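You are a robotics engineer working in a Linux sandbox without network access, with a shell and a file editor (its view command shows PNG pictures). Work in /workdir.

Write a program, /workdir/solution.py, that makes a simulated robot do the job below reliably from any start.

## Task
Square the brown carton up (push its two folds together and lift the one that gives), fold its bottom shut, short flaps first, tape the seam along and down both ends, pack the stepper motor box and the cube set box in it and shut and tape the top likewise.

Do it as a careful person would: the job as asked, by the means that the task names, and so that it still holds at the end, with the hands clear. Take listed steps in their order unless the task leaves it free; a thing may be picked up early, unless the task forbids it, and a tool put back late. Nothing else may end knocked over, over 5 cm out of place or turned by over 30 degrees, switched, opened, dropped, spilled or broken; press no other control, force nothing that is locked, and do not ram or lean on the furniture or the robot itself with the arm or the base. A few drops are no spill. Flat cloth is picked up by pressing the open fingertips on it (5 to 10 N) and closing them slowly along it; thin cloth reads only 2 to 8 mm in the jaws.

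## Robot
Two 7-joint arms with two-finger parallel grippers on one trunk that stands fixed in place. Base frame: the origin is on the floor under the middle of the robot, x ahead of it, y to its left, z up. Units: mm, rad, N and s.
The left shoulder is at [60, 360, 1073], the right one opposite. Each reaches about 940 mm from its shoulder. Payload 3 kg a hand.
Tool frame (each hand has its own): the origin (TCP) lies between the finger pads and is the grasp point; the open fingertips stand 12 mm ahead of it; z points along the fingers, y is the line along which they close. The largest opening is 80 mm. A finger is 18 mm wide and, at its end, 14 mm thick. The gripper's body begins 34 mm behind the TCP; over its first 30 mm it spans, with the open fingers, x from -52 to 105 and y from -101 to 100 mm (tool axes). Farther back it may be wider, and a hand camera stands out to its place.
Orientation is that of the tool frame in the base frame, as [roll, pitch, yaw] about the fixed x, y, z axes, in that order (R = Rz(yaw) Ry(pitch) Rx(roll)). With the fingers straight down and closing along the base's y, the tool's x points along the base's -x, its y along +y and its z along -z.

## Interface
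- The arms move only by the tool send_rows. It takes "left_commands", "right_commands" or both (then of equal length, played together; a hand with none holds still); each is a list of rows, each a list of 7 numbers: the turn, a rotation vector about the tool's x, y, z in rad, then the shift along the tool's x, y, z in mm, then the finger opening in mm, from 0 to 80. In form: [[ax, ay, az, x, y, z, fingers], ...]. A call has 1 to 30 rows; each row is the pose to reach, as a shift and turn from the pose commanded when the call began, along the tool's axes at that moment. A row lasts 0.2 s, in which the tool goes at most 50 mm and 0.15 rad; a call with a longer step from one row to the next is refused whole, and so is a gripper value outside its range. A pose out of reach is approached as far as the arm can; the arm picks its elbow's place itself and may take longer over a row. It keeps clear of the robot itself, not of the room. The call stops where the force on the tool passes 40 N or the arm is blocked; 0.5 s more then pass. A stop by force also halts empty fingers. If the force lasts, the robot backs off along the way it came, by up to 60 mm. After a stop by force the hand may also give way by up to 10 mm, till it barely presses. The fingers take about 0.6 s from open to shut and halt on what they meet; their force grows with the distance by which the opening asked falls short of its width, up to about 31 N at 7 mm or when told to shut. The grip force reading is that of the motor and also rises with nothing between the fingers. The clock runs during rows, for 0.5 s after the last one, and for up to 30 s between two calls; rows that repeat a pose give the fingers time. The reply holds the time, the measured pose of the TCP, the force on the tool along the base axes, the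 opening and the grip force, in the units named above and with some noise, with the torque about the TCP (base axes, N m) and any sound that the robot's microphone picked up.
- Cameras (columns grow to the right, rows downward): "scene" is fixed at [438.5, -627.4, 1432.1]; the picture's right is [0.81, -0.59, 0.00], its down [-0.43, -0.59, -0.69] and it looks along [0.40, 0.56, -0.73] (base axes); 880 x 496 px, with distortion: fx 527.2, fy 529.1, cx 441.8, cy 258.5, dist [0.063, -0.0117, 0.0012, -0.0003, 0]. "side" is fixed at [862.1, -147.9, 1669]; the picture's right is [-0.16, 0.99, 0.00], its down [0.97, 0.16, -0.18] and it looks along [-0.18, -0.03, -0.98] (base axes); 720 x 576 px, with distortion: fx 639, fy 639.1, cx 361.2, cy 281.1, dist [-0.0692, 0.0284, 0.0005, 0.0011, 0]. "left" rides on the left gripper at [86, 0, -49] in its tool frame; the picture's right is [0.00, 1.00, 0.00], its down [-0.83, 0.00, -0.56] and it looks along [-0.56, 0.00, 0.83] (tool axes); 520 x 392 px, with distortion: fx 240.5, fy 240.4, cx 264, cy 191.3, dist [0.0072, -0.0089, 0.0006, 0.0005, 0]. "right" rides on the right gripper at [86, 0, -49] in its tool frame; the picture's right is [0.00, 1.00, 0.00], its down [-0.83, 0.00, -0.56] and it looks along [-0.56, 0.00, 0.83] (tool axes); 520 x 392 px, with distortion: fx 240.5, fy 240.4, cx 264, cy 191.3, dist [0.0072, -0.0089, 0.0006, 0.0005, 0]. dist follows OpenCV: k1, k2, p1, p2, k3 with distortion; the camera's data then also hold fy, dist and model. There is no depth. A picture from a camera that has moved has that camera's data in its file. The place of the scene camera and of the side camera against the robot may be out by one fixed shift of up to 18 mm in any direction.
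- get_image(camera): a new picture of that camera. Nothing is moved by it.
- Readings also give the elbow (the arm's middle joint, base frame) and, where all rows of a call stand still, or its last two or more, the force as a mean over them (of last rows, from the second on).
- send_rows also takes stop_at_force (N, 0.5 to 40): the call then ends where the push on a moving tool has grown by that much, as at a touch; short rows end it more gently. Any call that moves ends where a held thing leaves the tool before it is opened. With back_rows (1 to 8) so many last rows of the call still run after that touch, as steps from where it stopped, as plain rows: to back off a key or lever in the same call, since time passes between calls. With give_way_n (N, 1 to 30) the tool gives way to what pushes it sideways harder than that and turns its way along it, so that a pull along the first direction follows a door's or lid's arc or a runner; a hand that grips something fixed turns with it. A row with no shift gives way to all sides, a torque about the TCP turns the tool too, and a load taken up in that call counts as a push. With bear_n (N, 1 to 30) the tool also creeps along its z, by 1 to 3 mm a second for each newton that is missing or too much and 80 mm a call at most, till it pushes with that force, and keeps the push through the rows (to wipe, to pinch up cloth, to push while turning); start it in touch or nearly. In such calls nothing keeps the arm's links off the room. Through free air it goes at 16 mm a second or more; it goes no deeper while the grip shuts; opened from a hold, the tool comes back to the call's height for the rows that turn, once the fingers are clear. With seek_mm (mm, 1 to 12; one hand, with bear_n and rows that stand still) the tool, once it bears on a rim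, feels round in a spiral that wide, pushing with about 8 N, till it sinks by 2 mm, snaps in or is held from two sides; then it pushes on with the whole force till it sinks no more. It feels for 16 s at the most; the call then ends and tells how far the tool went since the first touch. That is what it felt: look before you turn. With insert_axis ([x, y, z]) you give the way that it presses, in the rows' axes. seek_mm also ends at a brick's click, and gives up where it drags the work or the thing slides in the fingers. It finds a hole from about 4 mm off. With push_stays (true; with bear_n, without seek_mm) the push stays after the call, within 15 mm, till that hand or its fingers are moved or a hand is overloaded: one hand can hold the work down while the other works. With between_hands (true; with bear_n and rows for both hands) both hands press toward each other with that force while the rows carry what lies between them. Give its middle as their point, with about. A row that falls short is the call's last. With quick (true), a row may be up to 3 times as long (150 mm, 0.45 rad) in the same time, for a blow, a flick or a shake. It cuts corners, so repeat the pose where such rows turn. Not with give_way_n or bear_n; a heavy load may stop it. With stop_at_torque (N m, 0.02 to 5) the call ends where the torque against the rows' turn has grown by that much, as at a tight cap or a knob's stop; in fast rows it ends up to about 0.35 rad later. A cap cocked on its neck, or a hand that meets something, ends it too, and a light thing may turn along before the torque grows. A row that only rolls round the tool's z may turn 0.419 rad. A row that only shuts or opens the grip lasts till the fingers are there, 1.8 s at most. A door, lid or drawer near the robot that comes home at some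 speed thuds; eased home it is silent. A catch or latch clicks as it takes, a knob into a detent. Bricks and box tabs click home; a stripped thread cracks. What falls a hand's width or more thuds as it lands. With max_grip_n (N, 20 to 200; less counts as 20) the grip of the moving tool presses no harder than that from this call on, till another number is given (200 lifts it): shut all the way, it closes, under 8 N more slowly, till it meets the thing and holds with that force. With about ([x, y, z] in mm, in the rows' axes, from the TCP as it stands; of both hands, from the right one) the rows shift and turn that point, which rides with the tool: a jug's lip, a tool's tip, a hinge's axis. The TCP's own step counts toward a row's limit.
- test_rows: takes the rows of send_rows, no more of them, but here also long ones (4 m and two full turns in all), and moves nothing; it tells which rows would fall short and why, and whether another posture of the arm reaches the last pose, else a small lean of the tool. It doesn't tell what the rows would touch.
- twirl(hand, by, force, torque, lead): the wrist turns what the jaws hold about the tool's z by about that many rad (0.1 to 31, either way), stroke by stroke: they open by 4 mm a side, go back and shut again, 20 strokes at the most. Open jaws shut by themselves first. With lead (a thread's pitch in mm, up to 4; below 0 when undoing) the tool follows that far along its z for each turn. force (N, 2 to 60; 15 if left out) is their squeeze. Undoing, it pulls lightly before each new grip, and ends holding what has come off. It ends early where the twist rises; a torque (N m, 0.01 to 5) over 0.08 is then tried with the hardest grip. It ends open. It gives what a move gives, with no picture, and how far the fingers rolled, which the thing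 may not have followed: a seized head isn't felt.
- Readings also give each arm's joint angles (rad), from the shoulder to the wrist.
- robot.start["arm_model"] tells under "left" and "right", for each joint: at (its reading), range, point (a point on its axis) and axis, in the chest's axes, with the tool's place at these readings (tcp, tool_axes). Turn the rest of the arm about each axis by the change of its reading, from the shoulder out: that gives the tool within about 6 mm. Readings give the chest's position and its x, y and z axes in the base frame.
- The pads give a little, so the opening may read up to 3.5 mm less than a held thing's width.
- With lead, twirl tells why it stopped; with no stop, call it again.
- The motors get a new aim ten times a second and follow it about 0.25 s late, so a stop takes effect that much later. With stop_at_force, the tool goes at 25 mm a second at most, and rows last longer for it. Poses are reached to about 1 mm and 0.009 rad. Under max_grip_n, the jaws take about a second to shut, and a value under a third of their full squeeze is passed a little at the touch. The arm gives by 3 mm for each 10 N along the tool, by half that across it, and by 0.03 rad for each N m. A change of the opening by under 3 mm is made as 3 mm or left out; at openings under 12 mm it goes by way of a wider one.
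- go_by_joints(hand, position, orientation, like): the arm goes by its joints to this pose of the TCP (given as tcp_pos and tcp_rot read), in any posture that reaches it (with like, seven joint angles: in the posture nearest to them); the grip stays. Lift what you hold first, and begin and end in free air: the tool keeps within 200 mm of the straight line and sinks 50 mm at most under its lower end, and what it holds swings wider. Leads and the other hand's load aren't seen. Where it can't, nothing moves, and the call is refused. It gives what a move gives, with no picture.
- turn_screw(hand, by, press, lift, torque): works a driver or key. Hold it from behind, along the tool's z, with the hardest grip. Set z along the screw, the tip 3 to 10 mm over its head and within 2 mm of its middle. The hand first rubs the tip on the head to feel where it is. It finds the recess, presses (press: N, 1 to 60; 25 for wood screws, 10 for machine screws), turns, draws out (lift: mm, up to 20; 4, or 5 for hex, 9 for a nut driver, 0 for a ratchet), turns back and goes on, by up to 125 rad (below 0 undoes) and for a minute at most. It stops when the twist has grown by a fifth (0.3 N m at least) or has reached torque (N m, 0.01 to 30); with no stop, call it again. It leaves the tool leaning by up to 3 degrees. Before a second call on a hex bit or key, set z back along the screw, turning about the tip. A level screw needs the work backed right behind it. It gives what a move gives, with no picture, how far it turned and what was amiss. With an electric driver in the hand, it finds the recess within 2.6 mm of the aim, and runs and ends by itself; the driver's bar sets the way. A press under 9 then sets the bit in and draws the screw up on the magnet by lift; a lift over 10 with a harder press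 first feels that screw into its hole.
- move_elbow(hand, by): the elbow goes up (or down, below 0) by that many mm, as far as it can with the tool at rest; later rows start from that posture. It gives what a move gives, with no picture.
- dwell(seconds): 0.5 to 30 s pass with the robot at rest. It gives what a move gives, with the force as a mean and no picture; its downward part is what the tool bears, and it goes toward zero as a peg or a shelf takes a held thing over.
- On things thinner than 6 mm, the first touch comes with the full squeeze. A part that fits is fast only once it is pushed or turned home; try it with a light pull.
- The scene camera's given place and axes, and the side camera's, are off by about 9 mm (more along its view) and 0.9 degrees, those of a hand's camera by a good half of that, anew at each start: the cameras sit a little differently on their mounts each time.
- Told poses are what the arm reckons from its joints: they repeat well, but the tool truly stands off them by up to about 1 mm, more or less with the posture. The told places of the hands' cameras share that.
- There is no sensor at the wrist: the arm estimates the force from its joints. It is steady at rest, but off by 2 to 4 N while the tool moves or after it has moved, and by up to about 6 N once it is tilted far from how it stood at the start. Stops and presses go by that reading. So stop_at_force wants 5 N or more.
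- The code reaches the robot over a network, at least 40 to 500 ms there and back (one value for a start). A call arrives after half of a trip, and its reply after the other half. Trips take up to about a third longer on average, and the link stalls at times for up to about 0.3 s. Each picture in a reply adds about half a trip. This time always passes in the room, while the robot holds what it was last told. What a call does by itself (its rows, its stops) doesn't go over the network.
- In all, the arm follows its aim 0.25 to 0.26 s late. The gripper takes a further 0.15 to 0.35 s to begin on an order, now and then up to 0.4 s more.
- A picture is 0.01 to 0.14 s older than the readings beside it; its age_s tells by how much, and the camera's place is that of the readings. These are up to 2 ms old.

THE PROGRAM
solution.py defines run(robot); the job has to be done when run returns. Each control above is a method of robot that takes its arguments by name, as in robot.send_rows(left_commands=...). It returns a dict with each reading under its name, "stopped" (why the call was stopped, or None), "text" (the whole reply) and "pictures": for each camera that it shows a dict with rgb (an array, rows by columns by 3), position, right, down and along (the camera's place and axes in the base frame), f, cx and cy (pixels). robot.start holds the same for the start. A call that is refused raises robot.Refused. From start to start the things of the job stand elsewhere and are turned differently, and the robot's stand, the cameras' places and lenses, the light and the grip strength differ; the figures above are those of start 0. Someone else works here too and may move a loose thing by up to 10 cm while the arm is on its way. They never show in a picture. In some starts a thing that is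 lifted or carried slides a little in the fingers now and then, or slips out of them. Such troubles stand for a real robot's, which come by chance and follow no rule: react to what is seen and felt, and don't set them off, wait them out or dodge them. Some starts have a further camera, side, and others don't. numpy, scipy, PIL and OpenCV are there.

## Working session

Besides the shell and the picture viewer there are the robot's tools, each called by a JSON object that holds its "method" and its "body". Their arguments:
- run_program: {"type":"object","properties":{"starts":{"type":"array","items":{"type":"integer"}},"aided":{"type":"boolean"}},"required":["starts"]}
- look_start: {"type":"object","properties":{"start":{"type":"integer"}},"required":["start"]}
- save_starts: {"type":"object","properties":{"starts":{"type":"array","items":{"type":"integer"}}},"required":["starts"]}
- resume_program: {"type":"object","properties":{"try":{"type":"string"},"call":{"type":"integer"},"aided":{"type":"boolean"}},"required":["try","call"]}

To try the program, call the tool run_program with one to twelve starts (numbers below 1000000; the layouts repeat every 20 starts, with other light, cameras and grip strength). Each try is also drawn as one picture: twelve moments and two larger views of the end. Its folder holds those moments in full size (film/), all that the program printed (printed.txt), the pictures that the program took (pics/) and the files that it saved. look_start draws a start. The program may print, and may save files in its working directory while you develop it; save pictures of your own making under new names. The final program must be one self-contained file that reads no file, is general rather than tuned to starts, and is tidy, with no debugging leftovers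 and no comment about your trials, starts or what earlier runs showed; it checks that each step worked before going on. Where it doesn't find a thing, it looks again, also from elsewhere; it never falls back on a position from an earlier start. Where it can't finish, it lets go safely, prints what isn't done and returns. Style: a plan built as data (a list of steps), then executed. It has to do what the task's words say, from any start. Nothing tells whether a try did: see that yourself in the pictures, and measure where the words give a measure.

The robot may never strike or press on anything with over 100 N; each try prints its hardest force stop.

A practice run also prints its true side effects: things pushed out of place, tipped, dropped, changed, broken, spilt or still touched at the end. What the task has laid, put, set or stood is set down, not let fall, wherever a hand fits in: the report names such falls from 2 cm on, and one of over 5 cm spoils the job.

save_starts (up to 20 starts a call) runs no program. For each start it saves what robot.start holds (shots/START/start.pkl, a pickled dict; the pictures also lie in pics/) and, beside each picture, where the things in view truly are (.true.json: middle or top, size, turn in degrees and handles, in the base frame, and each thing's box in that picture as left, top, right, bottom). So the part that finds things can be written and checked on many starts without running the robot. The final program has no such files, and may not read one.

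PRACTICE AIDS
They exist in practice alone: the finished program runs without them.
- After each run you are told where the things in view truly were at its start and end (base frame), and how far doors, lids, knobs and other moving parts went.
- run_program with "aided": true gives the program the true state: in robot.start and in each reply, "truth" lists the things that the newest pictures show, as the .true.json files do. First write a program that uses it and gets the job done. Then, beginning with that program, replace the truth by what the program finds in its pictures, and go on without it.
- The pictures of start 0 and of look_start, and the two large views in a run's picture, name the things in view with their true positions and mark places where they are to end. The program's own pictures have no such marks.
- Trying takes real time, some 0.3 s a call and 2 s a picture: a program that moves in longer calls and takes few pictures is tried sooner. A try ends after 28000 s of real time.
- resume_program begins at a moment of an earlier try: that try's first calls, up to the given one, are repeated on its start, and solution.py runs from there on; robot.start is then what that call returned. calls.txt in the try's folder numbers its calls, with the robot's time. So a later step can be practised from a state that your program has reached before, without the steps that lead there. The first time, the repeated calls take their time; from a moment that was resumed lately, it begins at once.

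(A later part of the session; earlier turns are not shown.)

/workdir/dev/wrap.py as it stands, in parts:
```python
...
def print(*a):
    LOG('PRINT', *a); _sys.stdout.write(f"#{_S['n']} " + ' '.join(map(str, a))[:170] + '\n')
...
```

View /workdir/tmp/m.png

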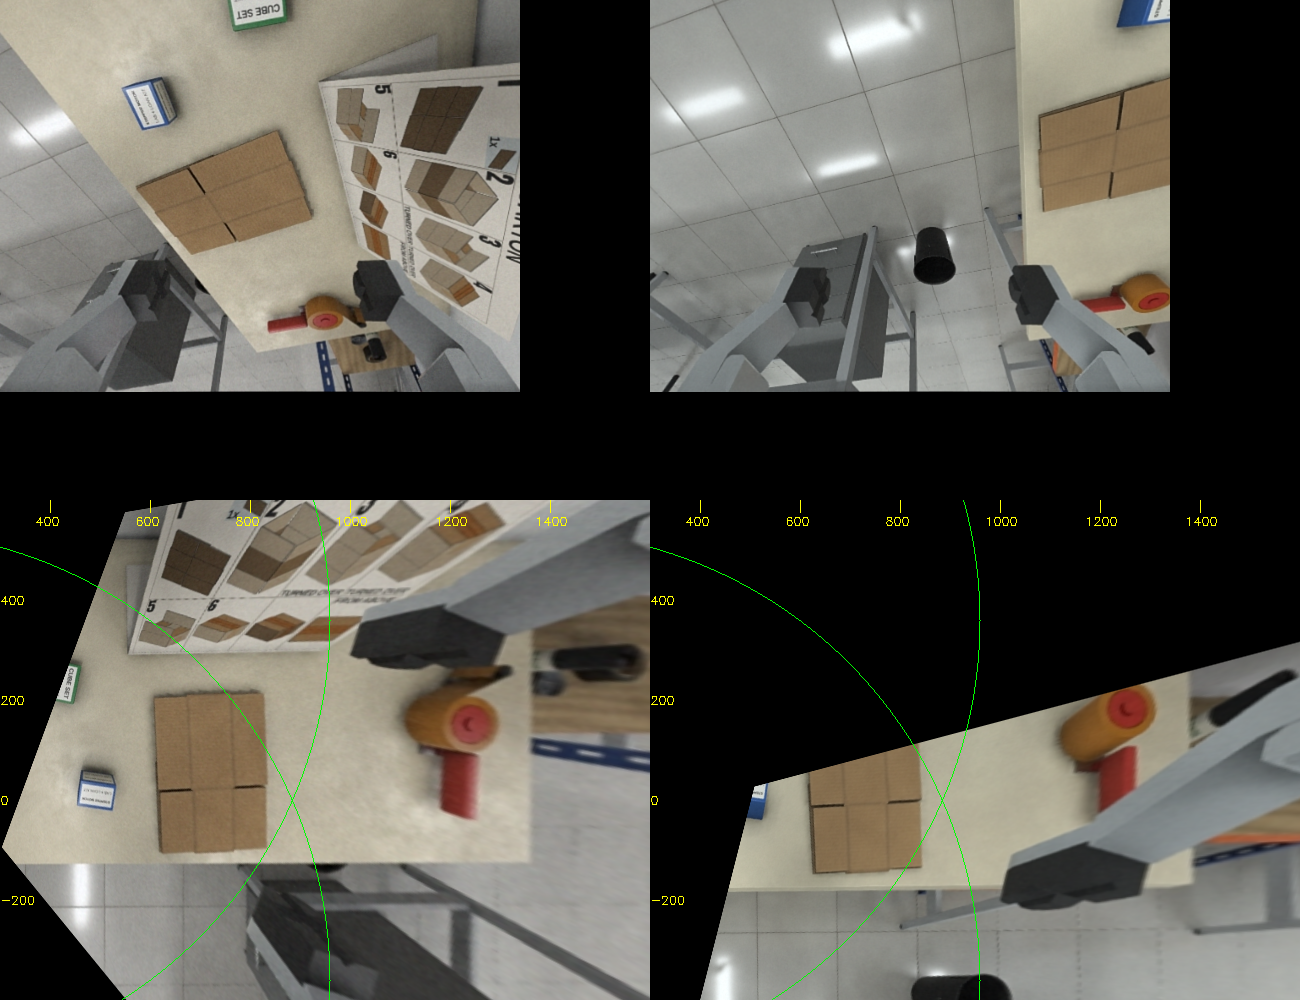

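{"method": "run_program", "body": {"starts": [65,66,67,68,69,70,71,72]}}

```text
start 65: the program ran to its end; ended at 1190 s after 586 calls; force stops 0; side effects: none; picture: runs/053_start65/film.png
truly, at the start (base frame, mm): brown carton middle [723.0, -179.0, 742.0], turned -98.0 degrees; stepper motor box middle [770.0, -10.0, 765.0], turned 113.0 degrees; brown carton inside top [683.0, -174.0, 813.0], turned -98.0 degrees; cube set box middle [680.0, 98.0, 755.0], turned 0.0 degrees; brown carton back bottom flap middle [623.0, -307.0, 751.0], turned to 0.0 degrees (shut 90.0, open 0.0); brown carton back wall middle [704.0, -318.0, 751.0], turned to 178.0 degrees (shut 90.0, open 0.0); brown carton back top flap middle [785.0, -329.0, 751.0], turned to 0.0 degrees (shut 90.0, open 0.0); brown carton front bottom flap middle [642.0, -169.0, 742.0], turned to 0.0 degrees (shut 90.0, open 0.0); brown carton left bottom flap middle [650.0, -139.0, 748.0], turned to 0.0 degrees (shut 90.0, open 0.0); brown carton left wall middle [727.0, -150.0, 748.0], turned to 2.0 degrees (shut 90.0, open 0.0); brown carton front top flap middle [803.0, -190.0, 742.0], turned to 0.0 degrees (shut 90.0, open 0.0); brown carton left top flap middle [803.0, -160.0, 748.0], turned to 0.0 degrees (shut 90.0, open 0.0)
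truly, at the end (base frame, mm): brown carton middle [697.0, 2.0, 787.0], turned -10.0 degrees; stepper motor box middle [648.0, -67.0, 772.0], turned -10.0 degrees; brown carton inside top [684.0, -69.0, 748.0], turned -10.0 degrees; cube set box middle [726.0, -83.0, 762.0], turned -13.0 degrees; brown carton back top flap middle [683.0, -105.0, 833.0], turned to 90.0 degrees (shut 90.0, open 0.0); brown carton back wall middle [677.0, -141.0, 787.0], turned to 92.2 degrees (shut 90.0, open 0.0); brown carton left top flap middle [622.0, -57.0, 829.0], turned to 90.0 degrees (shut 90.0, open 0.0); brown carton left wall middle [586.0, -52.0, 787.0], turned to 87.8 degrees (shut 90.0, open 0.0)
truly, parts that move: brown carton back bottom flap turns from 90 (shut) to 0 (open) degrees: 0 at the start, -49.9 to 90.5 on the way, 90 at the end; brown carton back wall turns from 90 (shut) to 0 (open) degrees: 178 at the start, 45 to 178 on the way, 92.2 at the end; brown carton back top flap turns from 90 (shut) to 0 (open) degrees: 0 at the start, -69.2 to 91.4 on the way, 90 at the end; brown carton front bottom flap turns from 90 (shut) to 0 (open) degrees: 0 at the start, -51.5 to 90.5 on the way, 90 at the end; brown carton left bottom flap turns from 90 (shut) to 0 (open) degrees: 0 at the start, 0 to 153.9 on the way, 89.7 at the end; brown carton left wall turns from 90 (shut) to 0 (open) degrees: 2 at the start, 2 to 135 on the way, 87.8 at the end; brown carton front top flap turns from 90 (shut) to 0 (open) degrees: 0 at the start, -61.1 to 90.3 on the way, 90.3 at the end; brown carton left top flap turns from 90 (shut) to 0 (open) degrees: 0 at the start, 0 to 113.3 on the way, 90 at the end
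Trouble (check the bottom tape): the tape does not cover the seam and both ends.
The carton is packed, shut and taped.

start 66: the program ran to its end; ended at 1096 s after 535 calls; force stops 0; side effects: none; picture: runs/053_start66/film.png
truly, at the start (base frame, mm): brown carton middle [767.0, -137.0, 742.0], turned -105.0 degrees; stepper motor box middle [932.0, 153.0, 765.0], turned 69.0 degrees; brown carton inside top [729.0, -127.0, 813.0], turned -105.0 degrees; cube set box middle [739.0, 56.0, 755.0], turned 32.0 degrees; brown carton back bottom flap middle [653.0, -252.0, 751.0], turned to 0.0 degrees (shut 90.0, open 0.0); brown carton right bottom flap middle [650.0, -282.0, 744.0], turned to -0.0 degrees (shut 90.0, open 0.0); brown carton back wall middle [732.0, -273.0, 751.0], turned to 178.0 degrees (shut 90.0, open 0.0); brown carton right wall middle [724.0, -302.0, 744.0], turned to 2.0 degrees (shut 90.0, open 0.0); brown carton front bottom flap middle [689.0, -117.0, 742.0], turned to 0.0 degrees (shut 90.0, open 0.0); brown carton left bottom flap middle [700.0, -88.0, 748.0], turned to 0.0 degrees (shut 90.0, open 0.0); brown carton right top flap middle [799.0, -321.0, 744.0], turned to -0.0 degrees (shut 90.0, open 0.0); brown carton back top flap middle [811.0, -293.0, 751.0], turned to 0.0 degrees (shut 90.0, open 0.0); brown carton left wall middle [775.0, -108.0, 748.0], turned to 2.0 degrees (shut 90.0, open 0.0); brown carton front top flap middle [846.0, -158.0, 742.0], turned to 0.0 degrees (shut 90.0, open 0.0); brown carton left top flap middle [850.0, -128.0, 748.0], turned to 0.0 degrees (shut 90.0, open 0.0)
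truly, at the end (base frame, mm): brown carton middle [699.0, 1.0, 787.0], turned -10.0 degrees; stepper motor box middle [648.0, -68.0, 772.0], turned -10.0 degrees; brown carton inside top [686.0, -70.0, 748.0], turned -10.0 degrees; cube set box middle [724.0, -85.0, 762.0], turned -9.0 degrees; brown carton back top flap middle [684.0, -106.0, 833.0], turned to 90.1 degrees (shut 90.0, open 0.0); brown carton back wall middle [677.0, -141.0, 787.0], turned to 91.8 degrees (shut 90.0, open 0.0); brown carton left top flap middle [623.0, -57.0, 829.0], turned to 90.0 degrees (shut 90.0, open 0.0); brown carton left wall middle [588.0, -52.0, 787.0], turned to 88.2 degrees (shut 90.0, open 0.0)
truly, parts that move: brown carton back bottom flap turns from 90 (shut) to 0 (open) degrees: 0 at the start, -53.8 to 90.6 on the way, 90 at the end; brown carton right bottom flap turns from 90 (shut) to 0 (open) degrees: -0 at the start, -0 to 157.8 on the way, 89.7 at the end; brown carton back wall turns from 90 (shut) to 0 (open) degrees: 178 at the start, 45 to 178 on the way, 91.8 at the end; brown carton right wall turns from 90 (shut) to 0 (open) degrees: 2 at the start, 2 to 135 on the way, 88.2 at the end; brown carton front bottom flap turns from 90 (shut) to 0 (open) degrees: 0 at the start, -51.7 to 90.5 on the way, 90 at the end; brown carton left bottom flap turns from 90 (shut) to 0 (open) degrees: 0 at the start, 0 to 155.1 on the way, 89.7 at the end; brown carton right top flap turns from 90 (shut) to 0 (open) degrees: -0 at the start, -0 to 118.9 on the way, 90 at the end; brown carton back top flap turns from 90 (shut) to 0 (open) degrees: 0 at the start, -73.2 to 91.4 on the way, 90.1 at the end
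Trouble (move the boxes out of the way): the stepper motor box is not where it was.
The carton is packed, shut and taped.

start 67: the program ran to its end; ended at 1097 s after 521 calls; force stops 0; side effects: none; picture: runs/053_start67/film.png
truly, at the start (base frame, mm): brown carton middle [757.0, -136.0, 742.0], turned -91.0 degrees; stepper motor box middle [874.0, 112.0, 765.0], turned 76.0 degrees; brown carton inside top [718.0, -135.0, 813.0], turned -91.0 degrees; cube set box middle [721.0, 61.0, 755.0], turned 60.0 degrees; brown carton back bottom flap middle [673.0, -274.0, 751.0], turned to 0.0 degrees (shut 90.0, open 0.0); brown carton right bottom flap middle [676.0, -304.0, 744.0], turned to -0.0 degrees (shut 90.0, open 0.0); brown carton front bottom flap middle [676.0, -134.0, 742.0], turned to 0.0 degrees (shut 90.0, open 0.0); brown carton back wall middle [754.0, -276.0, 751.0], turned to 178.0 degrees (shut 90.0, open 0.0); brown carton left bottom flap middle [681.0, -104.0, 748.0], turned to 0.0 degrees (shut 90.0, open 0.0); brown carton right wall middle [754.0, -306.0, 744.0], turned to 2.0 degrees (shut 90.0, open 0.0); brown carton left wall middle [758.0, -106.0, 748.0], turned to 2.0 degrees (shut 90.0, open 0.0); brown carton back top flap middle [836.0, -277.0, 751.0], turned to 0.0 degrees (shut 90.0, open 0.0); brown carton right top flap middle [831.0, -307.0, 744.0], turned to -0.0 degrees (shut 90.0, open 0.0); brown carton front top flap middle [839.0, -138.0, 742.0], turned to 0.0 degrees (shut 90.0, open 0.0); brown carton left top flap middle [836.0, -107.0, 748.0], turned to 0.0 degrees (shut 90.0, open 0.0); red tape gun middle [828.0, -550.0, 769.0], turned 20.0 degrees
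truly, at the end (base frame, mm): brown carton middle [698.0, 1.0, 787.0], turned -10.0 degrees; stepper motor box middle [649.0, -67.0, 772.0], turned -11.0 degrees; brown carton inside top [685.0, -70.0, 748.0], turned -10.0 degrees; cube set box middle [726.0, -81.0, 762.0], turned -6.0 degrees; brown carton back top flap middle [685.0, -107.0, 833.0], turned to 90.1 degrees (shut 90.0, open 0.0); brown carton back wall middle [678.0, -142.0, 787.0], turned to 92.6 degrees (shut 90.0, open 0.0); brown carton left top flap middle [623.0, -57.0, 829.0], turned to 90.0 degrees (shut 90.0, open 0.0); brown carton left wall middle [588.0, -52.0, 787.0], turned to 87.4 degrees (shut 90.0, open 0.0)
truly, parts that move: brown carton back bottom flap turns from 90 (shut) to 0 (open) degrees: 0 at the start, -54.1 to 90.5 on the way, 90 at the end; brown carton right bottom flap turns from 90 (shut) to 0 (open) degrees: -0 at the start, -0 to 157.5 on the way, 89.7 at the end; brown carton front bottom flap turns from 90 (shut) to 0 (open) degrees: 0 at the start, -51.8 to 90.4 on the way, 90 at the end; brown carton back wall turns from 90 (shut) to 0 (open) degrees: 178 at the start, 45 to 178 on the way, 92.6 at the end; brown carton left bottom flap turns from 90 (shut) to 0 (open) degrees: 0 at the start, 0 to 155.8 on the way, 89.7 at the end; brown carton right wall turns from 90 (shut) to 0 (open) degrees: 2 at the start, 2 to 135 on the way, 87.4 at the end; brown carton left wall turns from 90 (shut) to 0 (open) degrees: 2 at the start, 2 to 135 on the way, 87.4 at the end; brown carton back top flap turns from 90 (shut) to 0 (open) degrees: 0 at the start, -69.7 to 91.2 on the way, 90.1 at the end
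Trouble (pack the cube set box): the cube set box is not where it was.
The carton is packed, shut and taped.

start 68: the program ran to its end; ended at 1038 s after 506 calls; force stops 0; side effects: none; picture: runs/053_start68/film.png
truly, at the start (base frame, mm): brown carton middle [721.0, -157.0, 742.0], turned 119.0 degrees; stepper motor box middle [889.0, 99.0, 765.0], turned 68.0 degrees; brown carton inside top [755.0, -138.0, 813.0], turned 119.0 degrees; cube set box middle [817.0, 210.0, 755.0], turned -45.0 degrees; brown carton left top flap middle [668.0, -221.0, 748.0], turned to 0.0 degrees (shut 90.0, open 0.0); brown carton front top flap middle [650.0, -197.0, 742.0], turned to 0.0 degrees (shut 90.0, open 0.0); brown carton right bottom flap middle [705.0, 29.0, 744.0], turned to -0.0 degrees (shut 90.0, open 0.0); brown carton right wall middle [638.0, -9.0, 744.0], turned to 2.0 degrees (shut 90.0, open 0.0); brown carton back bottom flap middle [723.0, 4.0, 751.0], turned to 0.0 degrees (shut 90.0, open 0.0); brown carton back wall middle [652.0, -35.0, 751.0], turned to 178.0 degrees (shut 90.0, open 0.0); brown carton back top flap middle [581.0, -75.0, 751.0], turned to 0.0 degrees (shut 90.0, open 0.0); brown carton right top flap middle [570.0, -47.0, 744.0], turned to -0.0 degrees (shut 90.0, open 0.0); brown carton left wall middle [735.0, -184.0, 748.0], turned to 2.0 degrees (shut 90.0, open 0.0); red tape gun middle [760.0, -493.0, 769.0], turned 22.0 degrees; brown carton left bottom flap middle [803.0, -146.0, 748.0], turned to 0.0 degrees (shut 90.0, open 0.0); brown carton front bottom flap middle [792.0, -118.0, 742.0], turned to 0.0 degrees (shut 90.0, open 0.0)
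truly, at the end (base frame, mm): brown carton middle [696.0, 1.0, 787.0], turned -10.0 degrees; stepper motor box middle [649.0, -65.0, 772.0], turned 169.0 degrees; brown carton inside top [682.0, -69.0, 748.0], turned -10.0 degrees; cube set box middle [724.0, -85.0, 762.0], turned 169.0 degrees; brown carton back top flap middle [682.0, -106.0, 833.0], turned to 90.1 degrees (shut 90.0, open 0.0); brown carton back wall middle [676.0, -141.0, 787.0], turned to 92.7 degrees (shut 90.0, open 0.0); brown carton left top flap middle [621.0, -57.0, 829.0], turned to 90.0 degrees (shut 90.0, open 0.0); brown carton left wall middle [585.0, -52.0, 787.0], turned to 87.3 degrees (shut 90.0, open 0.0); red tape gun middle [761.0, -494.0, 769.0], turned 23.0 degrees; brown carton right top flap middle [750.0, -83.0, 829.0], turned to 90.0 degrees (shut 90.0, open 0.0)
truly, parts that move: brown carton left top flap turns from 90 (shut) to 0 (open) degrees: 0 at the start, 0 to 115.6 on the way, 90 at the end; brown carton front top flap turns from 90 (shut) to 0 (open) degrees: 0 at the start, -63.9 to 90.3 on the way, 90.3 at the end; brown carton right bottom flap turns from 90 (shut) to 0 (open) degrees: -0 at the start, -0 to 157.4 on the way, 89.7 at the end; brown carton right wall turns from 90 (shut) to 0 (open) degrees: 2 at the start, 2 to 135 on the way, 87.3 at the end; brown carton back bottom flap turns from 90 (shut) to 0 (open) degrees: 0 at the start, -52.4 to 90.5 on the way, 90 at the end; brown carton back wall turns from 90 (shut) to 0 (open) degrees: 178 at the start, 45 to 178 on the way, 92.7 at the end; brown carton back top flap turns from 90 (shut) to 0 (open) degrees: 0 at the start, -71.6 to 91.2 on the way, 90.1 at the end; brown carton right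 top flap turns from 90 (shut) to 0 (open) degrees: -0 at the start, -0 to 121.9 on the way, 90 at the end
The carton is packed, shut and taped.

start 69: the program ran to its end; ended at 1284 s after 581 calls; force stops 0; side effects: none; picture: runs/053_start69/film.png
truly, at the start (base frame, mm): brown carton middle [685.0, -207.0, 742.0], turned -76.0 degrees; stepper motor box middle [628.0, -1.0, 765.0], turned 151.0 degrees; brown carton inside top [646.0, -216.0, 813.0], turned -76.0 degrees; cube set box middle [816.0, 277.0, 755.0], turned -24.0 degrees; brown carton back bottom flap middle [639.0, -362.0, 751.0], turned to 0.0 degrees (shut 90.0, open 0.0); brown carton front bottom flap middle [606.0, -226.0, 742.0], turned to 0.0 degrees (shut 90.0, open 0.0); brown carton left bottom flap middle [602.0, -196.0, 748.0], turned to 0.0 degrees (shut 90.0, open 0.0); brown carton back wall middle [718.0, -343.0, 751.0], turned to 178.0 degrees (shut 90.0, open 0.0); brown carton left wall middle [677.0, -177.0, 748.0], turned to 2.0 degrees (shut 90.0, open 0.0); brown carton back top flap middle [797.0, -323.0, 751.0], turned to 0.0 degrees (shut 90.0, open 0.0); brown carton front top flap middle [764.0, -187.0, 742.0], turned to 0.0 degrees (shut 90.0, open 0.0); brown carton left top flap middle [753.0, -159.0, 748.0], turned to 0.0 degrees (shut 90.0, open 0.0); red tape gun middle [809.0, -494.0, 769.0], turned 12.0 degrees
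truly, at the end (base frame, mm): brown carton middle [689.0, 13.0, 787.0], turned -12.0 degrees; stepper motor box middle [637.0, -56.0, 772.0], turned -9.0 degrees; brown carton inside top [674.0, -57.0, 748.0], turned -12.0 degrees; cube set box middle [714.0, -76.0, 762.0], turned -13.0 degrees; brown carton back top flap middle [672.0, -93.0, 833.0], turned to 90.1 degrees (shut 90.0, open 0.0); brown carton back wall middle [664.0, -128.0, 787.0], turned to 92.6 degrees (shut 90.0, open 0.0); brown carton left top flap middle [613.0, -42.0, 829.0], turned to 90.0 degrees (shut 90.0, open 0.0); brown carton left wall middle [577.0, -36.0, 787.0], turned to 87.4 degrees (shut 90.0, open 0.0)
truly, parts that move: brown carton back bottom flap turns from 90 (shut) to 0 (open) degrees: 0 at the start, -51.1 to 90.5 on the way, 90 at the end; brown carton front bottom flap turns from 90 (shut) to 0 (open) degrees: 0 at the start, -51.6 to 90.4 on the way, 90 at the end; brown carton left bottom flap turns from 90 (shut) to 0 (open) degrees: 0 at the start, 0 to 153 on the way, 89.7 at the end; brown carton back wall turns from 90 (shut) to 0 (open) degrees: 178 at the start, 45 to 178 on the way, 92.6 at the end; brown carton left wall turns from 90 (shut) to 0 (open) degrees: 2 at the start, 2 to 135 on the way, 87.4 at the end; brown carton back top flap turns from 90 (shut) to 0 (open) degrees: 0 at the start, -73.3 to 91.3 on the way, 90.1 at the end; brown carton front top flap turns from 90 (shut) to 0 (open) degrees: 0 at the start, -60.8 to 90.3 on the way, 90.3 at the end; brown carton left top flap turns from 90 (shut) to 0 (open) degrees: 0 at the start, 0 to 113.5 on the way, 90 at the end
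Trouble (tape the bottom): stopped in row 17 (right hand): the held thing left the tool.
Trouble (putting the gun down): stopped in row 11 (right hand): the held thing left the tool.
The carton is packed, shut and taped.

start 70: the program ran to its end; ended at 1612 s after 803 calls; force stops 0; side effects: none; picture: runs/053_start70/film.png
truly, at the start (base frame, mm): brown carton middle [744.0, -113.0, 742.0], turned -119.0 degrees; stepper motor box middle [759.0, 201.0, 765.0], turned 37.0 degrees; brown carton inside top [710.0, -93.0, 813.0], turned -119.0 degrees; cube set box middle [782.0, 96.0, 755.0], turned 37.0 degrees; brown carton back bottom flap middle [605.0, -195.0, 751.0], turned to 0.0 degrees (shut 90.0, open 0.0); brown carton right bottom flap middle [594.0, -223.0, 744.0], turned to -0.0 degrees (shut 90.0, open 0.0); brown carton back wall middle [676.0, -235.0, 751.0], turned to 178.0 degrees (shut 90.0, open 0.0); brown carton right wall middle [661.0, -261.0, 744.0], turned to 2.0 degrees (shut 90.0, open 0.0); brown carton front bottom flap middle [673.0, -73.0, 742.0], turned to 0.0 degrees (shut 90.0, open 0.0); brown carton left bottom flap middle [692.0, -49.0, 748.0], turned to 0.0 degrees (shut 90.0, open 0.0); brown carton back top flap middle [747.0, -274.0, 751.0], turned to 0.0 degrees (shut 90.0, open 0.0); brown carton right top flap middle [729.0, -299.0, 744.0], turned to -0.0 degrees (shut 90.0, open 0.0); brown carton left wall middle [759.0, -86.0, 748.0], turned to 2.0 degrees (shut 90.0, open 0.0); brown carton front top flap middle [815.0, -152.0, 742.0], turned to 0.0 degrees (shut 90.0, open 0.0); brown carton left top flap middle [827.0, -124.0, 748.0], turned to 0.0 degrees (shut 90.0, open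 0.0)
truly, at the end (base frame, mm): brown carton middle [695.0, 2.0, 787.0], turned -10.0 degrees; stepper motor box middle [648.0, -67.0, 772.0], turned 169.0 degrees; brown carton inside top [682.0, -69.0, 748.0], turned -10.0 degrees; cube set box middle [722.0, -84.0, 762.0], turned -12.0 degrees; brown carton back top flap middle [682.0, -106.0, 833.0], turned to 90.1 degrees (shut 90.0, open 0.0); brown carton back wall middle [676.0, -141.0, 787.0], turned to 92.7 degrees (shut 90.0, open 0.0); brown carton left top flap middle [620.0, -56.0, 829.0], turned to 90.0 degrees (shut 90.0, open 0.0); brown carton left wall middle [585.0, -52.0, 787.0], turned to 87.3 degrees (shut 90.0, open 0.0); brown carton right top flap middle [750.0, -83.0, 829.0], turned to 90.0 degrees (shut 90.0, open 0.0)
truly, parts that move: brown carton back bottom flap turns from 90 (shut) to 0 (open) degrees: 0 at the start, -53.7 to 90.5 on the way, 90 at the end; brown carton right bottom flap turns from 90 (shut) to 0 (open) degrees: -0 at the start, -0 to 157.5 on the way, 89.7 at the end; brown carton back wall turns from 90 (shut) to 0 (open) degrees: 178 at the start, 45 to 178 on the way, 92.7 at the end; brown carton right wall turns from 90 (shut) to 0 (open) degrees: 2 at the start, 2 to 135 on the way, 87.3 at the end; brown carton front bottom flap turns from 90 (shut) to 0 (open) degrees: 0 at the start, -53.3 to 90.4 on the way, 90 at the end; brown carton left bottom flap turns from 90 (shut) to 0 (open) degrees: 0 at the start, 0 to 155.6 on the way, 89.7 at the end; brown carton back top flap turns from 90 (shut) to 0 (open) degrees: 0 at the start, -71 to 91.2 on the way, 90.1 at the end; brown carton right top flap turns from 90 (shut) to 0 (open) degrees: -0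 at the start, -0 to 121.8 on the way, 90 at the end
Trouble (check the bottom tape): the tape does not cover the seam and both ends.
Trouble (tape the bottom): the tape gun has slid in the jaws.
Trouble (putting the gun down): stopped in row 19 (right hand): the held thing left the tool.
Trouble (check the bottom tape): the tape does not cover the seam and both ends.
Trouble (tape the bottom): the tape gun has slid in the jaws.
The carton is packed, shut and taped.

start 71: the program ran to its end; ended at 1109 s after 546 calls; force stops 0; side effects: none; picture: runs/053_start71/film.png
truly, at the start (base frame, mm): brown carton middle [728.0, -37.0, 742.0], turned -101.0 degrees; stepper motor box middle [777.0, 125.0, 765.0], turned 148.0 degrees; brown carton inside top [689.0, -29.0, 813.0], turned -101.0 degrees; cube set box middle [738.0, 232.0, 755.0], turned -112.0 degrees; brown carton back bottom flap middle [621.0, -158.0, 751.0], turned to 0.0 degrees (shut 90.0, open 0.0); brown carton right bottom flap middle [619.0, -189.0, 744.0], turned to -0.0 degrees (shut 90.0, open 0.0); brown carton back wall middle [701.0, -174.0, 751.0], turned to 178.0 degrees (shut 90.0, open 0.0); brown carton right wall middle [695.0, -204.0, 744.0], turned to 2.0 degrees (shut 90.0, open 0.0); brown carton front bottom flap middle [648.0, -21.0, 742.0], turned to 0.0 degrees (shut 90.0, open 0.0); brown carton left bottom flap middle [658.0, 8.0, 748.0], turned to 0.0 degrees (shut 90.0, open 0.0); brown carton back top flap middle [780.0, -190.0, 751.0], turned to 0.0 degrees (shut 90.0, open 0.0); brown carton right top flap middle [771.0, -219.0, 744.0], turned to -0.0 degrees (shut 90.0, open 0.0); brown carton left wall middle [734.0, -8.0, 748.0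], turned to 2.0 degrees (shut 90.0, open 0.0); brown carton front top flap middle [808.0, -53.0, 742.0], turned to 0.0 degrees (shut 90.0, open 0.0)
truly, at the end (base frame, mm): brown carton middle [695.0, 1.0, 787.0], turned -10.0 degrees; stepper motor box middle [648.0, -67.0, 772.0], turned 170.0 degrees; brown carton inside top [683.0, -69.0, 748.0], turned -10.0 degrees; cube set box middle [723.0, -84.0, 762.0], turned 170.0 degrees; brown carton back top flap middle [682.0, -106.0, 833.0], turned to 90.1 degrees (shut 90.0, open 0.0); brown carton back wall middle [676.0, -141.0, 787.0], turned to 92.6 degrees (shut 90.0, open 0.0); brown carton left top flap middle [621.0, -57.0, 829.0], turned to 90.0 degrees (shut 90.0, open 0.0); red tape gun middle [743.0, -428.0, 769.0], turned 11.0 degrees; brown carton left wall middle [585.0, -52.0, 787.0], turned to 87.4 degrees (shut 90.0, open 0.0); brown carton right top flap middle [750.0, -83.0, 829.0], turned to 90.0 degrees (shut 90.0, open 0.0)
truly, parts that move: brown carton back bottom flap turns from 90 (shut) to 0 (open) degrees: 0 at the start, -51.9 to 90.5 on the way, 90 at the end; brown carton right bottom flap turns from 90 (shut) to 0 (open) degrees: -0 at the start, -0 to 157.5 on the way, 89.7 at the end; brown carton back wall turns from 90 (shut) to 0 (open) degrees: 178 at the start, 45 to 178 on the way, 92.6 at the end; brown carton right wall turns from 90 (shut) to 0 (open) degrees: 2 at the start, 2 to 135 on the way, 87.4 at the end; brown carton front bottom flap turns from 90 (shut) to 0 (open) degrees: 0 at the start, -53.7 to 90.5 on the way, 90 at the end; brown carton left bottom flap turns from 90 (shut) to 0 (open) degrees: 0 at the start, 0 to 155.8 on the way, 89.7 at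 the end; brown carton back top flap turns from 90 (shut) to 0 (open) degrees: 0 at the start, -69.2 to 91.2 on the way, 90.1 at the end; brown carton right top flap turns from 90 (shut) to 0 (open) degrees: -0 at the start, -0 to 121.5 on the way, 90 at the end
Trouble (pack the stepper motor box): stopped in row 8 (left hand): the held thing left the tool.
Trouble (pack the stepper motor box): stopped in row 4 (left hand): the held thing left the tool.
The carton is packed, shut and taped.

start 72: the program ran to its end; ended at 1033 s after 533 calls; force stops 0; side effects: none; picture: runs/053_start72/film.png
truly, at the start (base frame, mm): brown carton middle [686.0, -71.0, 742.0], turned -63.0 degrees; stepper motor box middle [896.0, -38.0, 765.0], turned -93.0 degrees; brown carton inside top [650.0, -89.0, 813.0], turned -63.0 degrees; cube set box middle [822.0, 106.0, 755.0], turned 92.0 degrees; brown carton back bottom flap middle [677.0, -233.0, 751.0], turned to 0.0 degrees (shut 90.0, open 0.0); brown carton right bottom flap middle [694.0, -258.0, 744.0], turned to -0.0 degrees (shut 90.0, open 0.0); brown carton front bottom flap middle [613.0, -108.0, 742.0], turned to 0.0 degrees (shut 90.0, open 0.0); brown carton back wall middle [749.0, -196.0, 751.0], turned to 178.0 degrees (shut 90.0, open 0.0); brown carton right wall middle [763.0, -223.0, 744.0], turned to 2.0 degrees (shut 90.0, open 0.0); brown carton left bottom flap middle [603.0, -80.0, 748.0], turned to 0.0 degrees (shut 90.0, open 0.0); brown carton left wall middle [672.0, -44.0, 748.0], turned to 2.0 degrees (shut 90.0, open 0.0); brown carton back top flap middle [822.0, -159.0, 751.0], turned to 0.0 degrees (shut 90.0, open 0.0); brown carton right top flap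 middle [832.0, -188.0, 744.0], turned to -0.0 degrees (shut 90.0, open 0.0); red tape gun middle [807.0, -503.0, 769.0], turned 3.0 degrees; brown carton front top flap middle [758.0, -34.0, 742.0], turned to 0.0 degrees (shut 90.0, open 0.0)
truly, at the end (base frame, mm): brown carton middle [695.0, 2.0, 787.0], turned -10.0 degrees; stepper motor box middle [645.0, -68.0, 772.0], turned 169.0 degrees; brown carton inside top [683.0, -69.0, 748.0], turned -10.0 degrees; cube set box middle [724.0, -86.0, 762.0], turned -10.0 degrees; brown carton back top flap middle [682.0, -106.0, 833.0], turned to 90.1 degrees (shut 90.0, open 0.0); brown carton back wall middle [676.0, -141.0, 787.0], turned to 92.6 degrees (shut 90.0, open 0.0); brown carton left top flap middle [621.0, -56.0, 829.0], turned to 90.0 degrees (shut 90.0, open 0.0); brown carton left wall middle [585.0, -52.0, 787.0], turned to 87.4 degrees (shut 90.0, open 0.0)
truly, parts that move: brown carton back bottom flap turns from 90 (shut) to 0 (open) degrees: 0 at the start, -54 to 90.5 on the way, 90 at the end; brown carton right bottom flap turns from 90 (shut) to 0 (open) degrees: -0 at the start, -0 to 158 on the way, 89.7 at the end; brown carton front bottom flap turns from 90 (shut) to 0 (open) degrees: 0 at the start, -53.6 to 90.5 on the way, 90 at the end; brown carton back wall turns from 90 (shut) to 0 (open) degrees: 178 at the start, 45 to 178 on the way, 92.6 at the end; brown carton right wall turns from 90 (shut) to 0 (open) degrees: 2 at the start, 2 to 135 on the way, 87.4 at the end; brown carton left bottom flap turns from 90 (shut) to 0 (open) degrees: 0 at the start, 0 to 157.3 on the way, 89.7 at the end; brown carton left wall turns from 90 (shut) to 0 (open) degrees: 2 at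 the start, 2 to 135 on the way, 87.4 at the end; brown carton back top flap turns from 90 (shut) to 0 (open) degrees: 0 at the start, -76.1 to 91.2 on the way, 90.1 at the end
Trouble (move the boxes out of the way): the stepper motor box is not where it was.
The carton is packed, shut and taped.
```

```bash
cd /workdir
python - <<'E'
import glob,re,json,os,cv2,numpy as np
rows=[]
for s in [65,70]:
    fs=sorted(glob.glob(f'runs/053_start{s}/pics/*.png'),key=lambda f:int(os.path.basename(f).split('_')[0]))
    print(s,' '.join(os.path.basename(f)[:-4].replace('_left','L').replace('_right','R') for f in fs[55:]))
E
sed -n 1590,1708p solution.py
```

```text
65 241R 254R 265R 280R 284R 295R 303L 304R 307L 308R 314L 315R 319R 325L 329R 333R 337R 339R 350R 361R 375R 378R 390R 396L 397R 403L 404R 416L 417R 419L 420R 432L 433R 438L 439R 444L 445R 452L 455L 460L 472L 478L 481L 486L 498L 503L 504R 511L 512R 518L 521R 528L 538L 539R 545R 551L 552R 563L 564R 566L 571R 575R 578R 580R 593R 604R 617R 620R 632R 638L 639R
70 240R 253R 263R 275R 279R 290R 298L 299R 302L 303R 309L 310R 313R 320L 324R 328R 332R 334R 337R 339R 342R 354L 355R 358R 364L 369R 373R 376R 378R 390R 400R 413R 422R 426R 429R 440R 444R 449R 454R 465R 470R 482R 488L 489R 492L 493R 499L 500R 504R 510L 514R 518R 521R 523R 526R 528R 532R 543L 544R 547R 553L 557R 562R 565R 567R 578R 589R 602R 605R 617R 623L 624R 629L 630R 642L 643R 645L 646R 657L 658R 663L 664R 669L 670R 677L 680L 685L 697L 703L 707L 712L 723L 728L 729R 737L 738R 743L 746R 753L 762L 763R 770R 776L 777R 788L 789R 791L 795R 799R 802R 804R 818R 828R 839R 842R 854R 860L 861R
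def on_seam(x, z, y=0):
    """The left fingers on both long flaps."""
    return fingertip([x, y, z], leaning(-X, 25), 1)


def beside_seam(x, z, y=58):
    """The left fingers on the carton's left edge, clear of the gun."""
    return fingertip([x, y, z], leaning(Y, 40), 1)


def at_gun_place(job):
    """The tool with the gun in its place; if that has pivoted in the jaws, the bench turns it back."""
    return pose((job.gun @ job.gun_hold)[:3, 3], (job.gun @ GUN_GRIP)[:3, :3])


def gun_way(job):
    """Low over the bench from the gun's place, back from what stands behind it, to upright beside the carton."""
    grip = at_gun_place(job)
    x, y, _ = (job.gun @ GUN_GRIP)[:3, 3]
    back = moved(grip, [max(job.near_edge + 100, 660) - x, min(job.carton.y - 370 - y, 0), 0])
    return [gun_over_bench(job, T, job.gun_hold, 25)
            for T in [grip, back] + line('right', back, beside_carton(job, 0), 8)]


def check_hold(job, firm=False):
    """Allow for how the gun has turned and slid in the jaws since it was taken; to tape, it must be firm in them."""
    if job.arms.opening('right') < 15:
        raise Trouble('the tape gun is not in the jaws')
    shift = job.handle_taken @ np.linalg.inv(held_handle(job.view('right')))
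    job.gun_hold = GUN_GRIP @ shift
    if firm and np.linalg.norm(shift[:3, 3]) > 7:
        raise Trouble('the tape gun has slid in the jaws')


def take_gun(job):
    grip_gun(job, GUN_GRIP)
    job.gun_hold, job.handle_taken = GUN_GRIP, held_handle(job.view('right'))
    job.arms.move(right=gun_way(job), step=25, spin=7)


def put_gun_back(job):
    """From anywhere on its way, or beside the carton."""
    check_hold(job)
    way = gun_way(job)
    nearest = min(range(len(way)), key=lambda k: np.linalg.norm((way[k] - job.arms.aim['right']) @ [100, 100, 100, 1]))
    job.arms.move(right=way[nearest::-1], step=25, spin=7)
    check_hold(job)
    release_gun(job, job.gun, at_gun_place(job))


def take_gun_away(job):
    """From wherever the taping was broken off: off the face that the roller is at, and aside."""
    job.rest('left')
    check_hold(job)
    x, y, z = roller_place(job)
    if y > BESIDE + 30:
        x, z, lean = (END + 20, z + 10, 0) if x > END - 20 else (-END - 30, z + 10, 25) if x < 10 - END else (x, 70, 0)
        job.arms.move(step=15, right=[roller_at(job, x, z, lean, y), roller_at(job, x, z, lean, min(y, -125)),
                                      beside_carton(job, z)])
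    put_gun_back(job)


class Roller:
    """Moves the roller through points (x, z, lean) over the seam.

    The arm gives a little, so how far the roller stays behind its aim tells how hard it presses."""

    def __init__(self, job, start):
        self.job, self.aims = job, [np.array(start)]

    def go(self, *points, step=4, spin=4):
        """Returns by how much, in x and z, the roller is off the last point."""
        job, aims, first = self.job, self.aims, len(self.aims)
        for point in points:
            aims.extend(np.linspace(aims[-1], point, 2 + int(abs(point[2] - aims[-1][2]) / 6))[1:])
        job.arms.move(right=[roller_at(job, *aim) for aim in aims[first:]], step=step, spin=spin, settle=2)
        return roller_place(job)[::2] - aims[-1][:2]

    def press(self, way, lag, *points):
        """Roll along a face, aiming as far into it, this way, as it takes to lag so much; returns that depth."""
        way, depth = np.array([*way, 0]), 0
        check_hold(self.job, firm=True)
        free = self.go(points[0] - 11 * way, step=10)
        for point in points:
            while (missing := lag - (free - self.go(point + depth * way)) @ way[:2]) > 0.5 and depth < 17:
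                depth += min(1.2 * missing, 4)
            if lag - missing < 2:
                raise Trouble('the roller does not bear on the carton')
        return depth


def run_tape(job):
    """Lay one strip and cut it; tell whether it was heard to part."""
    arms, mouth, roller = job.arms, job.carton.mouth(), Roller(job, (END + 20, -TAIL, 0))
    check_hold(job, firm=True)
    arms.move(right=[roller_at(job, END + 20, -TAIL, 0, y) for y in (-115, 0)], step=20)
    far = END - min(roller.press((-1, 0), 8, *[(END, z, 0) for z in (-TAIL, -26, -3)]), 8.5)
    roller.go(*[(far - inward, z, 0) for inward, z in ((0, 4), (1, 8), (2, 11), (4, 13), (7, 14.5), (10, 22))])
    top = TOP - roller.press((0, -1), 3.2, (END - 20, TOP, 5))
    roller.go((60, top, 10), (10, top, 10), step=5)
    arms.move(left=[mouth @ on_seam(-75, 8), mouth @ on_seam(-85, 40, 10)], step=10)
    arms.move(left=[mouth @ beside_seam(*p) for p in ((-60, 60, 100), (0, 30, 70), (0, 8))],
              step=25, grips={'left': 80})
    arms.move(left=mouth @ beside_seam(0, -8), step=3, settle=2)
    roller.go((-100, top, 10), (-104, top, 10), (-END - 8, TOP + 4, 10), step=5)
    roller.go((-END - 12, TOP, 88), step=20, spin=6)
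    near = roller.press((1, 0), 3.4, *[(-END, z, 88) for z in (-6, -28, -TAIL)]) - END
    arms.sounds.clear()
    for lean in (55, 35, 25):
        roller.go((near - 2, -TAIL, lean), step=12)
        if 'snap' in arms.sounds:
            break
    roller.go((-END - 30, -TAIL, lean), step=10)
    arms.move(left=mouth @ beside_seam(0, 12), step=8)
    arms.move(left=mouth @ beside_seam(0, 110, 200), step=25,
              right=[roller_at(job, -END - 30, -TAIL, 25, -135), beside_carton(job, -TAIL)])
    return 'snap' in arms.sounds
```

```bash
cd /workdir && python - <<'E'
import glob,re,json,os,cv2,numpy as np
sets=[(65,['303_left','304_right','307_left','308_right']),(65,['396_left','397_right','638_left','639_right']),
      (70,['298_left','299_right','302_left','303_right']),(70,['488_left','489_right','492_left','493_right']),(70,['623_left','624_right','860_left','861_right'])]
W,H=420,330
m=np.zeros((H*5,W*4,3),np.uint8)
for i,(s,ns) in enumerate(sets):
    for j,n in enumerate(ns):
        im=cv2.imread(f'runs/053_start{s}/pics/{n}.png')[75:295,125:405].astype(np.float32)
        im=np.clip(im*(140/np.median(im[60:160,90:190,2])),0,255).astype(np.uint8)
        im=cv2.resize(im,(W,H),interpolation=cv2.INTER_CUBIC)
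        cv2.putText(im,f'{s} {n}',(3,14),0,0.5,(0,0,255))
        m[i*H:i*H+H,j*W:j*W+W]=im
cv2.imwrite('tmp/m.png',m)
E
```

```text
(no output)
```

View /workdir/tmp/m.png

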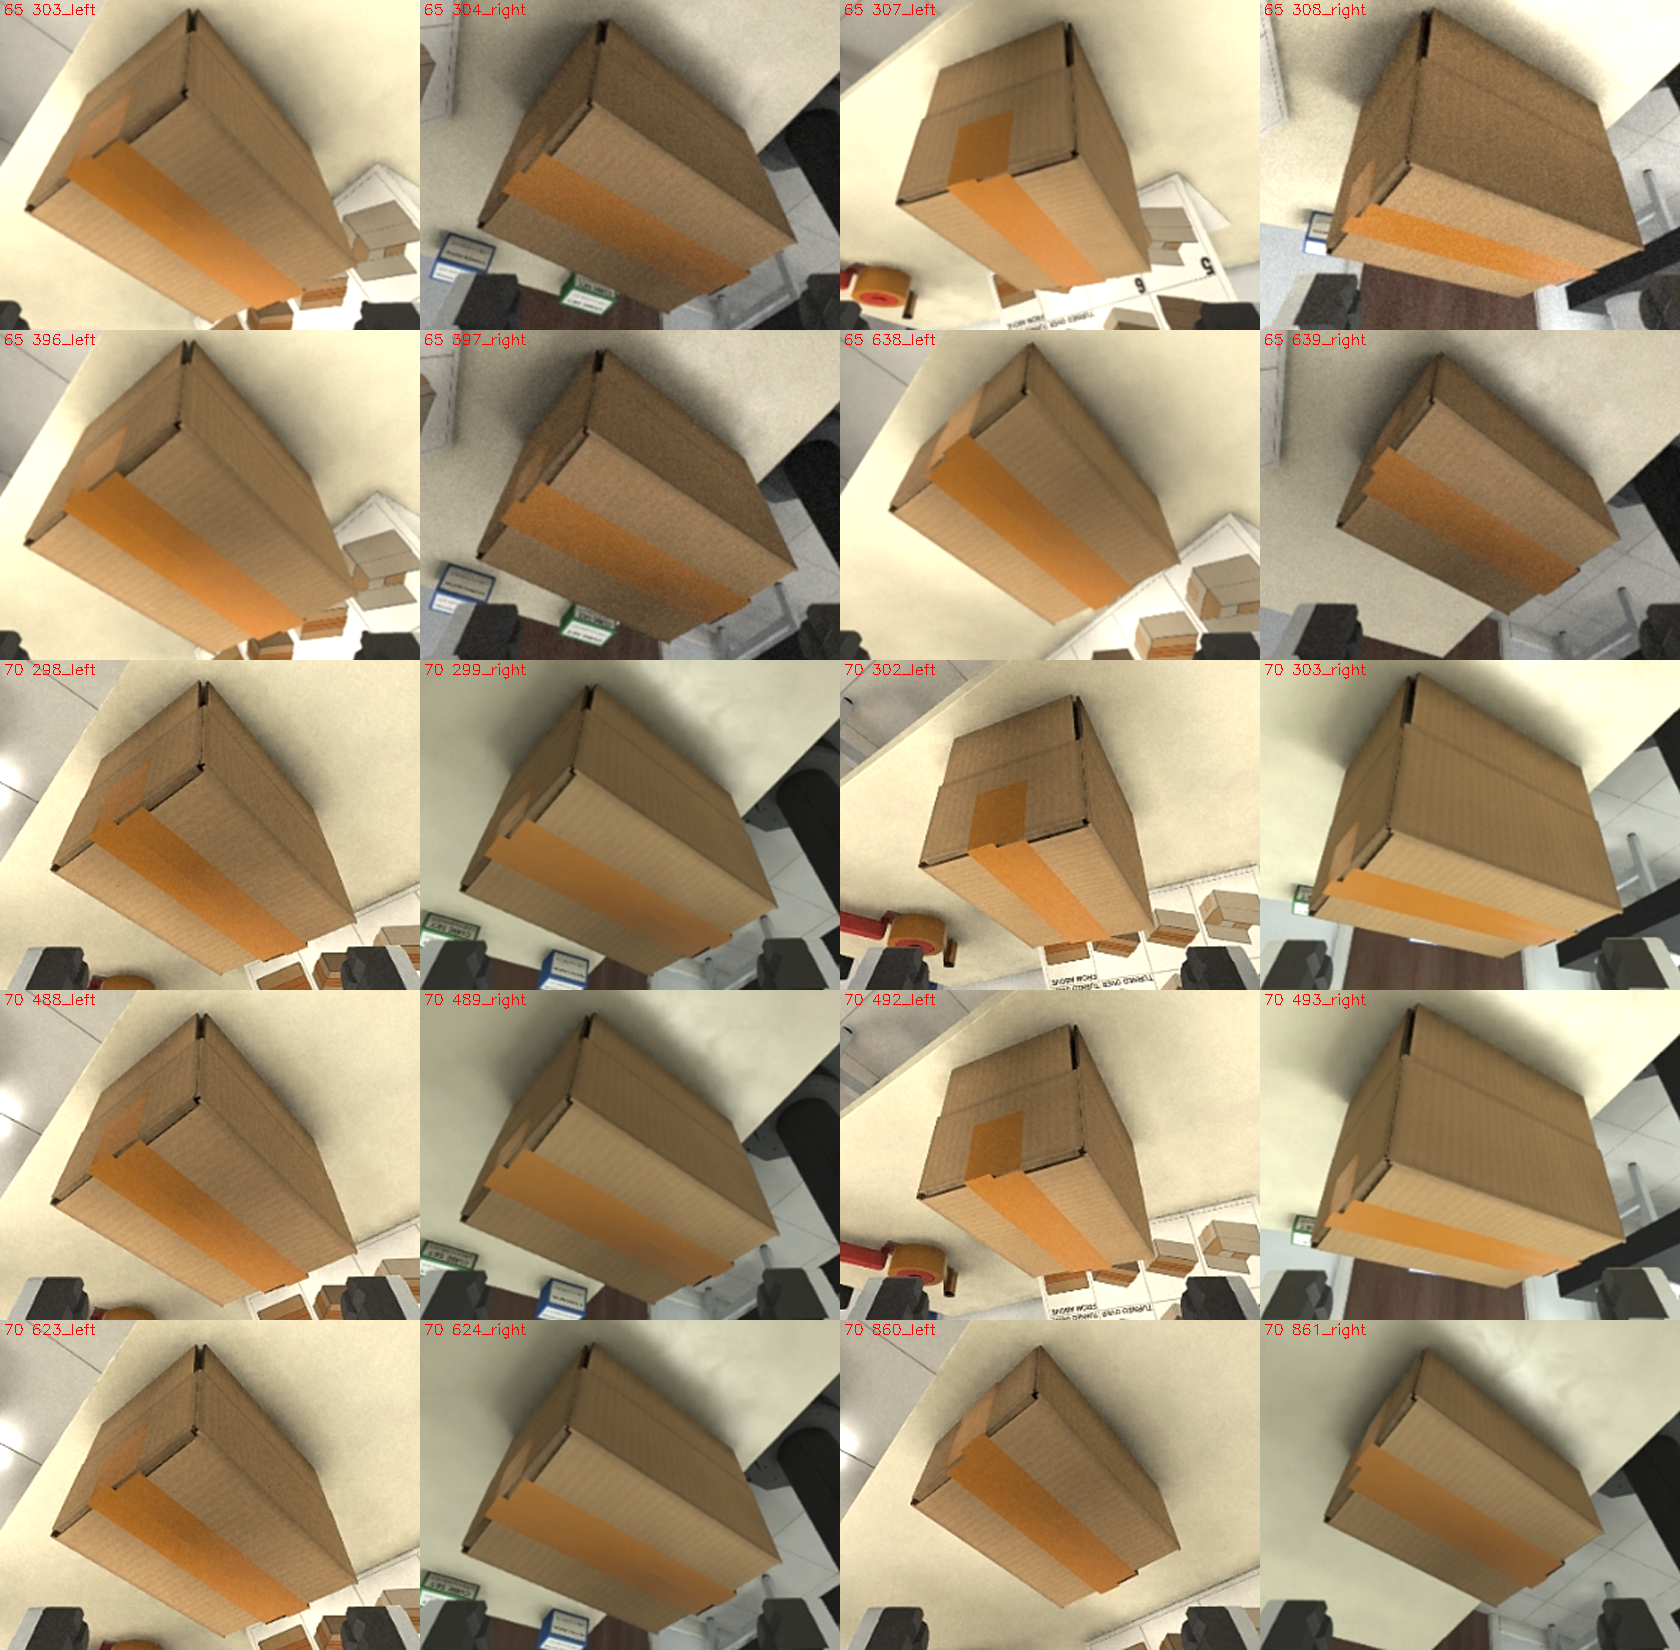

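```bash
cd /workdir && cat b.py | head -40; cat lg.sh; sed -n 1560,1590p solution.py; python b.py last=11
```

```text
"""build solution.py: b.py final | b.py [last=N] [resume=runs/X:step] [extra=file]"""
import sys,glob,json
o=dict(a.split('=') for a in sys.argv[1:] if '=' in a)
s=''.join(open(f).read() for f in sorted(glob.glob('/workdir/fin/*.py')))
if 'final' not in sys.argv:
    R=None
    if 'resume' in o:
        d,k=o['resume'].split(':'); R=[x for x in json.load(open(d+'/log.json'))['states'] if x['step']==int(k)][0]; print('resume at call',R['n'])
    if 'extra' in o: s+='\n'+open(o['extra']).read()
    s+=f"\nRESUME = {R!r}\nLAST = {o.get('last',99)}\n"+open('/workdir/dev/wrap.py').read()
open(o.get('out','/workdir/solution.py'),'w').write(s)
#!/bin/bash
# lg.sh run from to [width]
awk -v a=$2 -v b=$3 '{n=substr($1,2)+0} n>=a && n<=b' runs/$1/log.txt | grep -v " test " | sed 's/ run_tape tape//; s/ take_gun tape/ take/; s/ travel look/ look/' | cut -c1-${4:-200}
    job.gun_home = None


# ---------------------------------------------------------------- taping, in the frame of the carton's mouth
# The roller runs up the far end, toward the robot along the seam and down the near end.

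ROLLER_RADIUS = 12.0
END = LENGTH / 2 + BOARD + ROLLER_RADIUS            # x of the roller against the far end
TOP = BOARD / 2 + ROLLER_RADIUS                     # its z on the shut flaps
TAIL = 50                                           # how far the tape goes down each end
BESIDE = -190                                       # y of the gun where it passes the carton


def roller_at(job, x, z, lean, y=0):
    """The tool pose that has the roller here, with the handle leant toward the robot from upright."""
    s, c = sin_cos(lean)
    rotation = facing(-Y, X * s - Z * c)
    return job.carton.mouth() @ pose([x, y, z] - rotation @ ROLLER, rotation) @ job.gun_hold


def roller_place(job):
    """Where the roller now is."""
    return carry(np.linalg.inv(job.carton.mouth()) @ job.arms.at('right') @ np.linalg.inv(job.gun_hold), ROLLER)


def beside_carton(job, z):
    """The gun upright on the carton's right, well in from the bench's edge."""
    return roller_at(job, np.clip(job.near_edge - 510, 30, 90), z, 0, BESIDE)


def on_seam(x, z, y=0):
```

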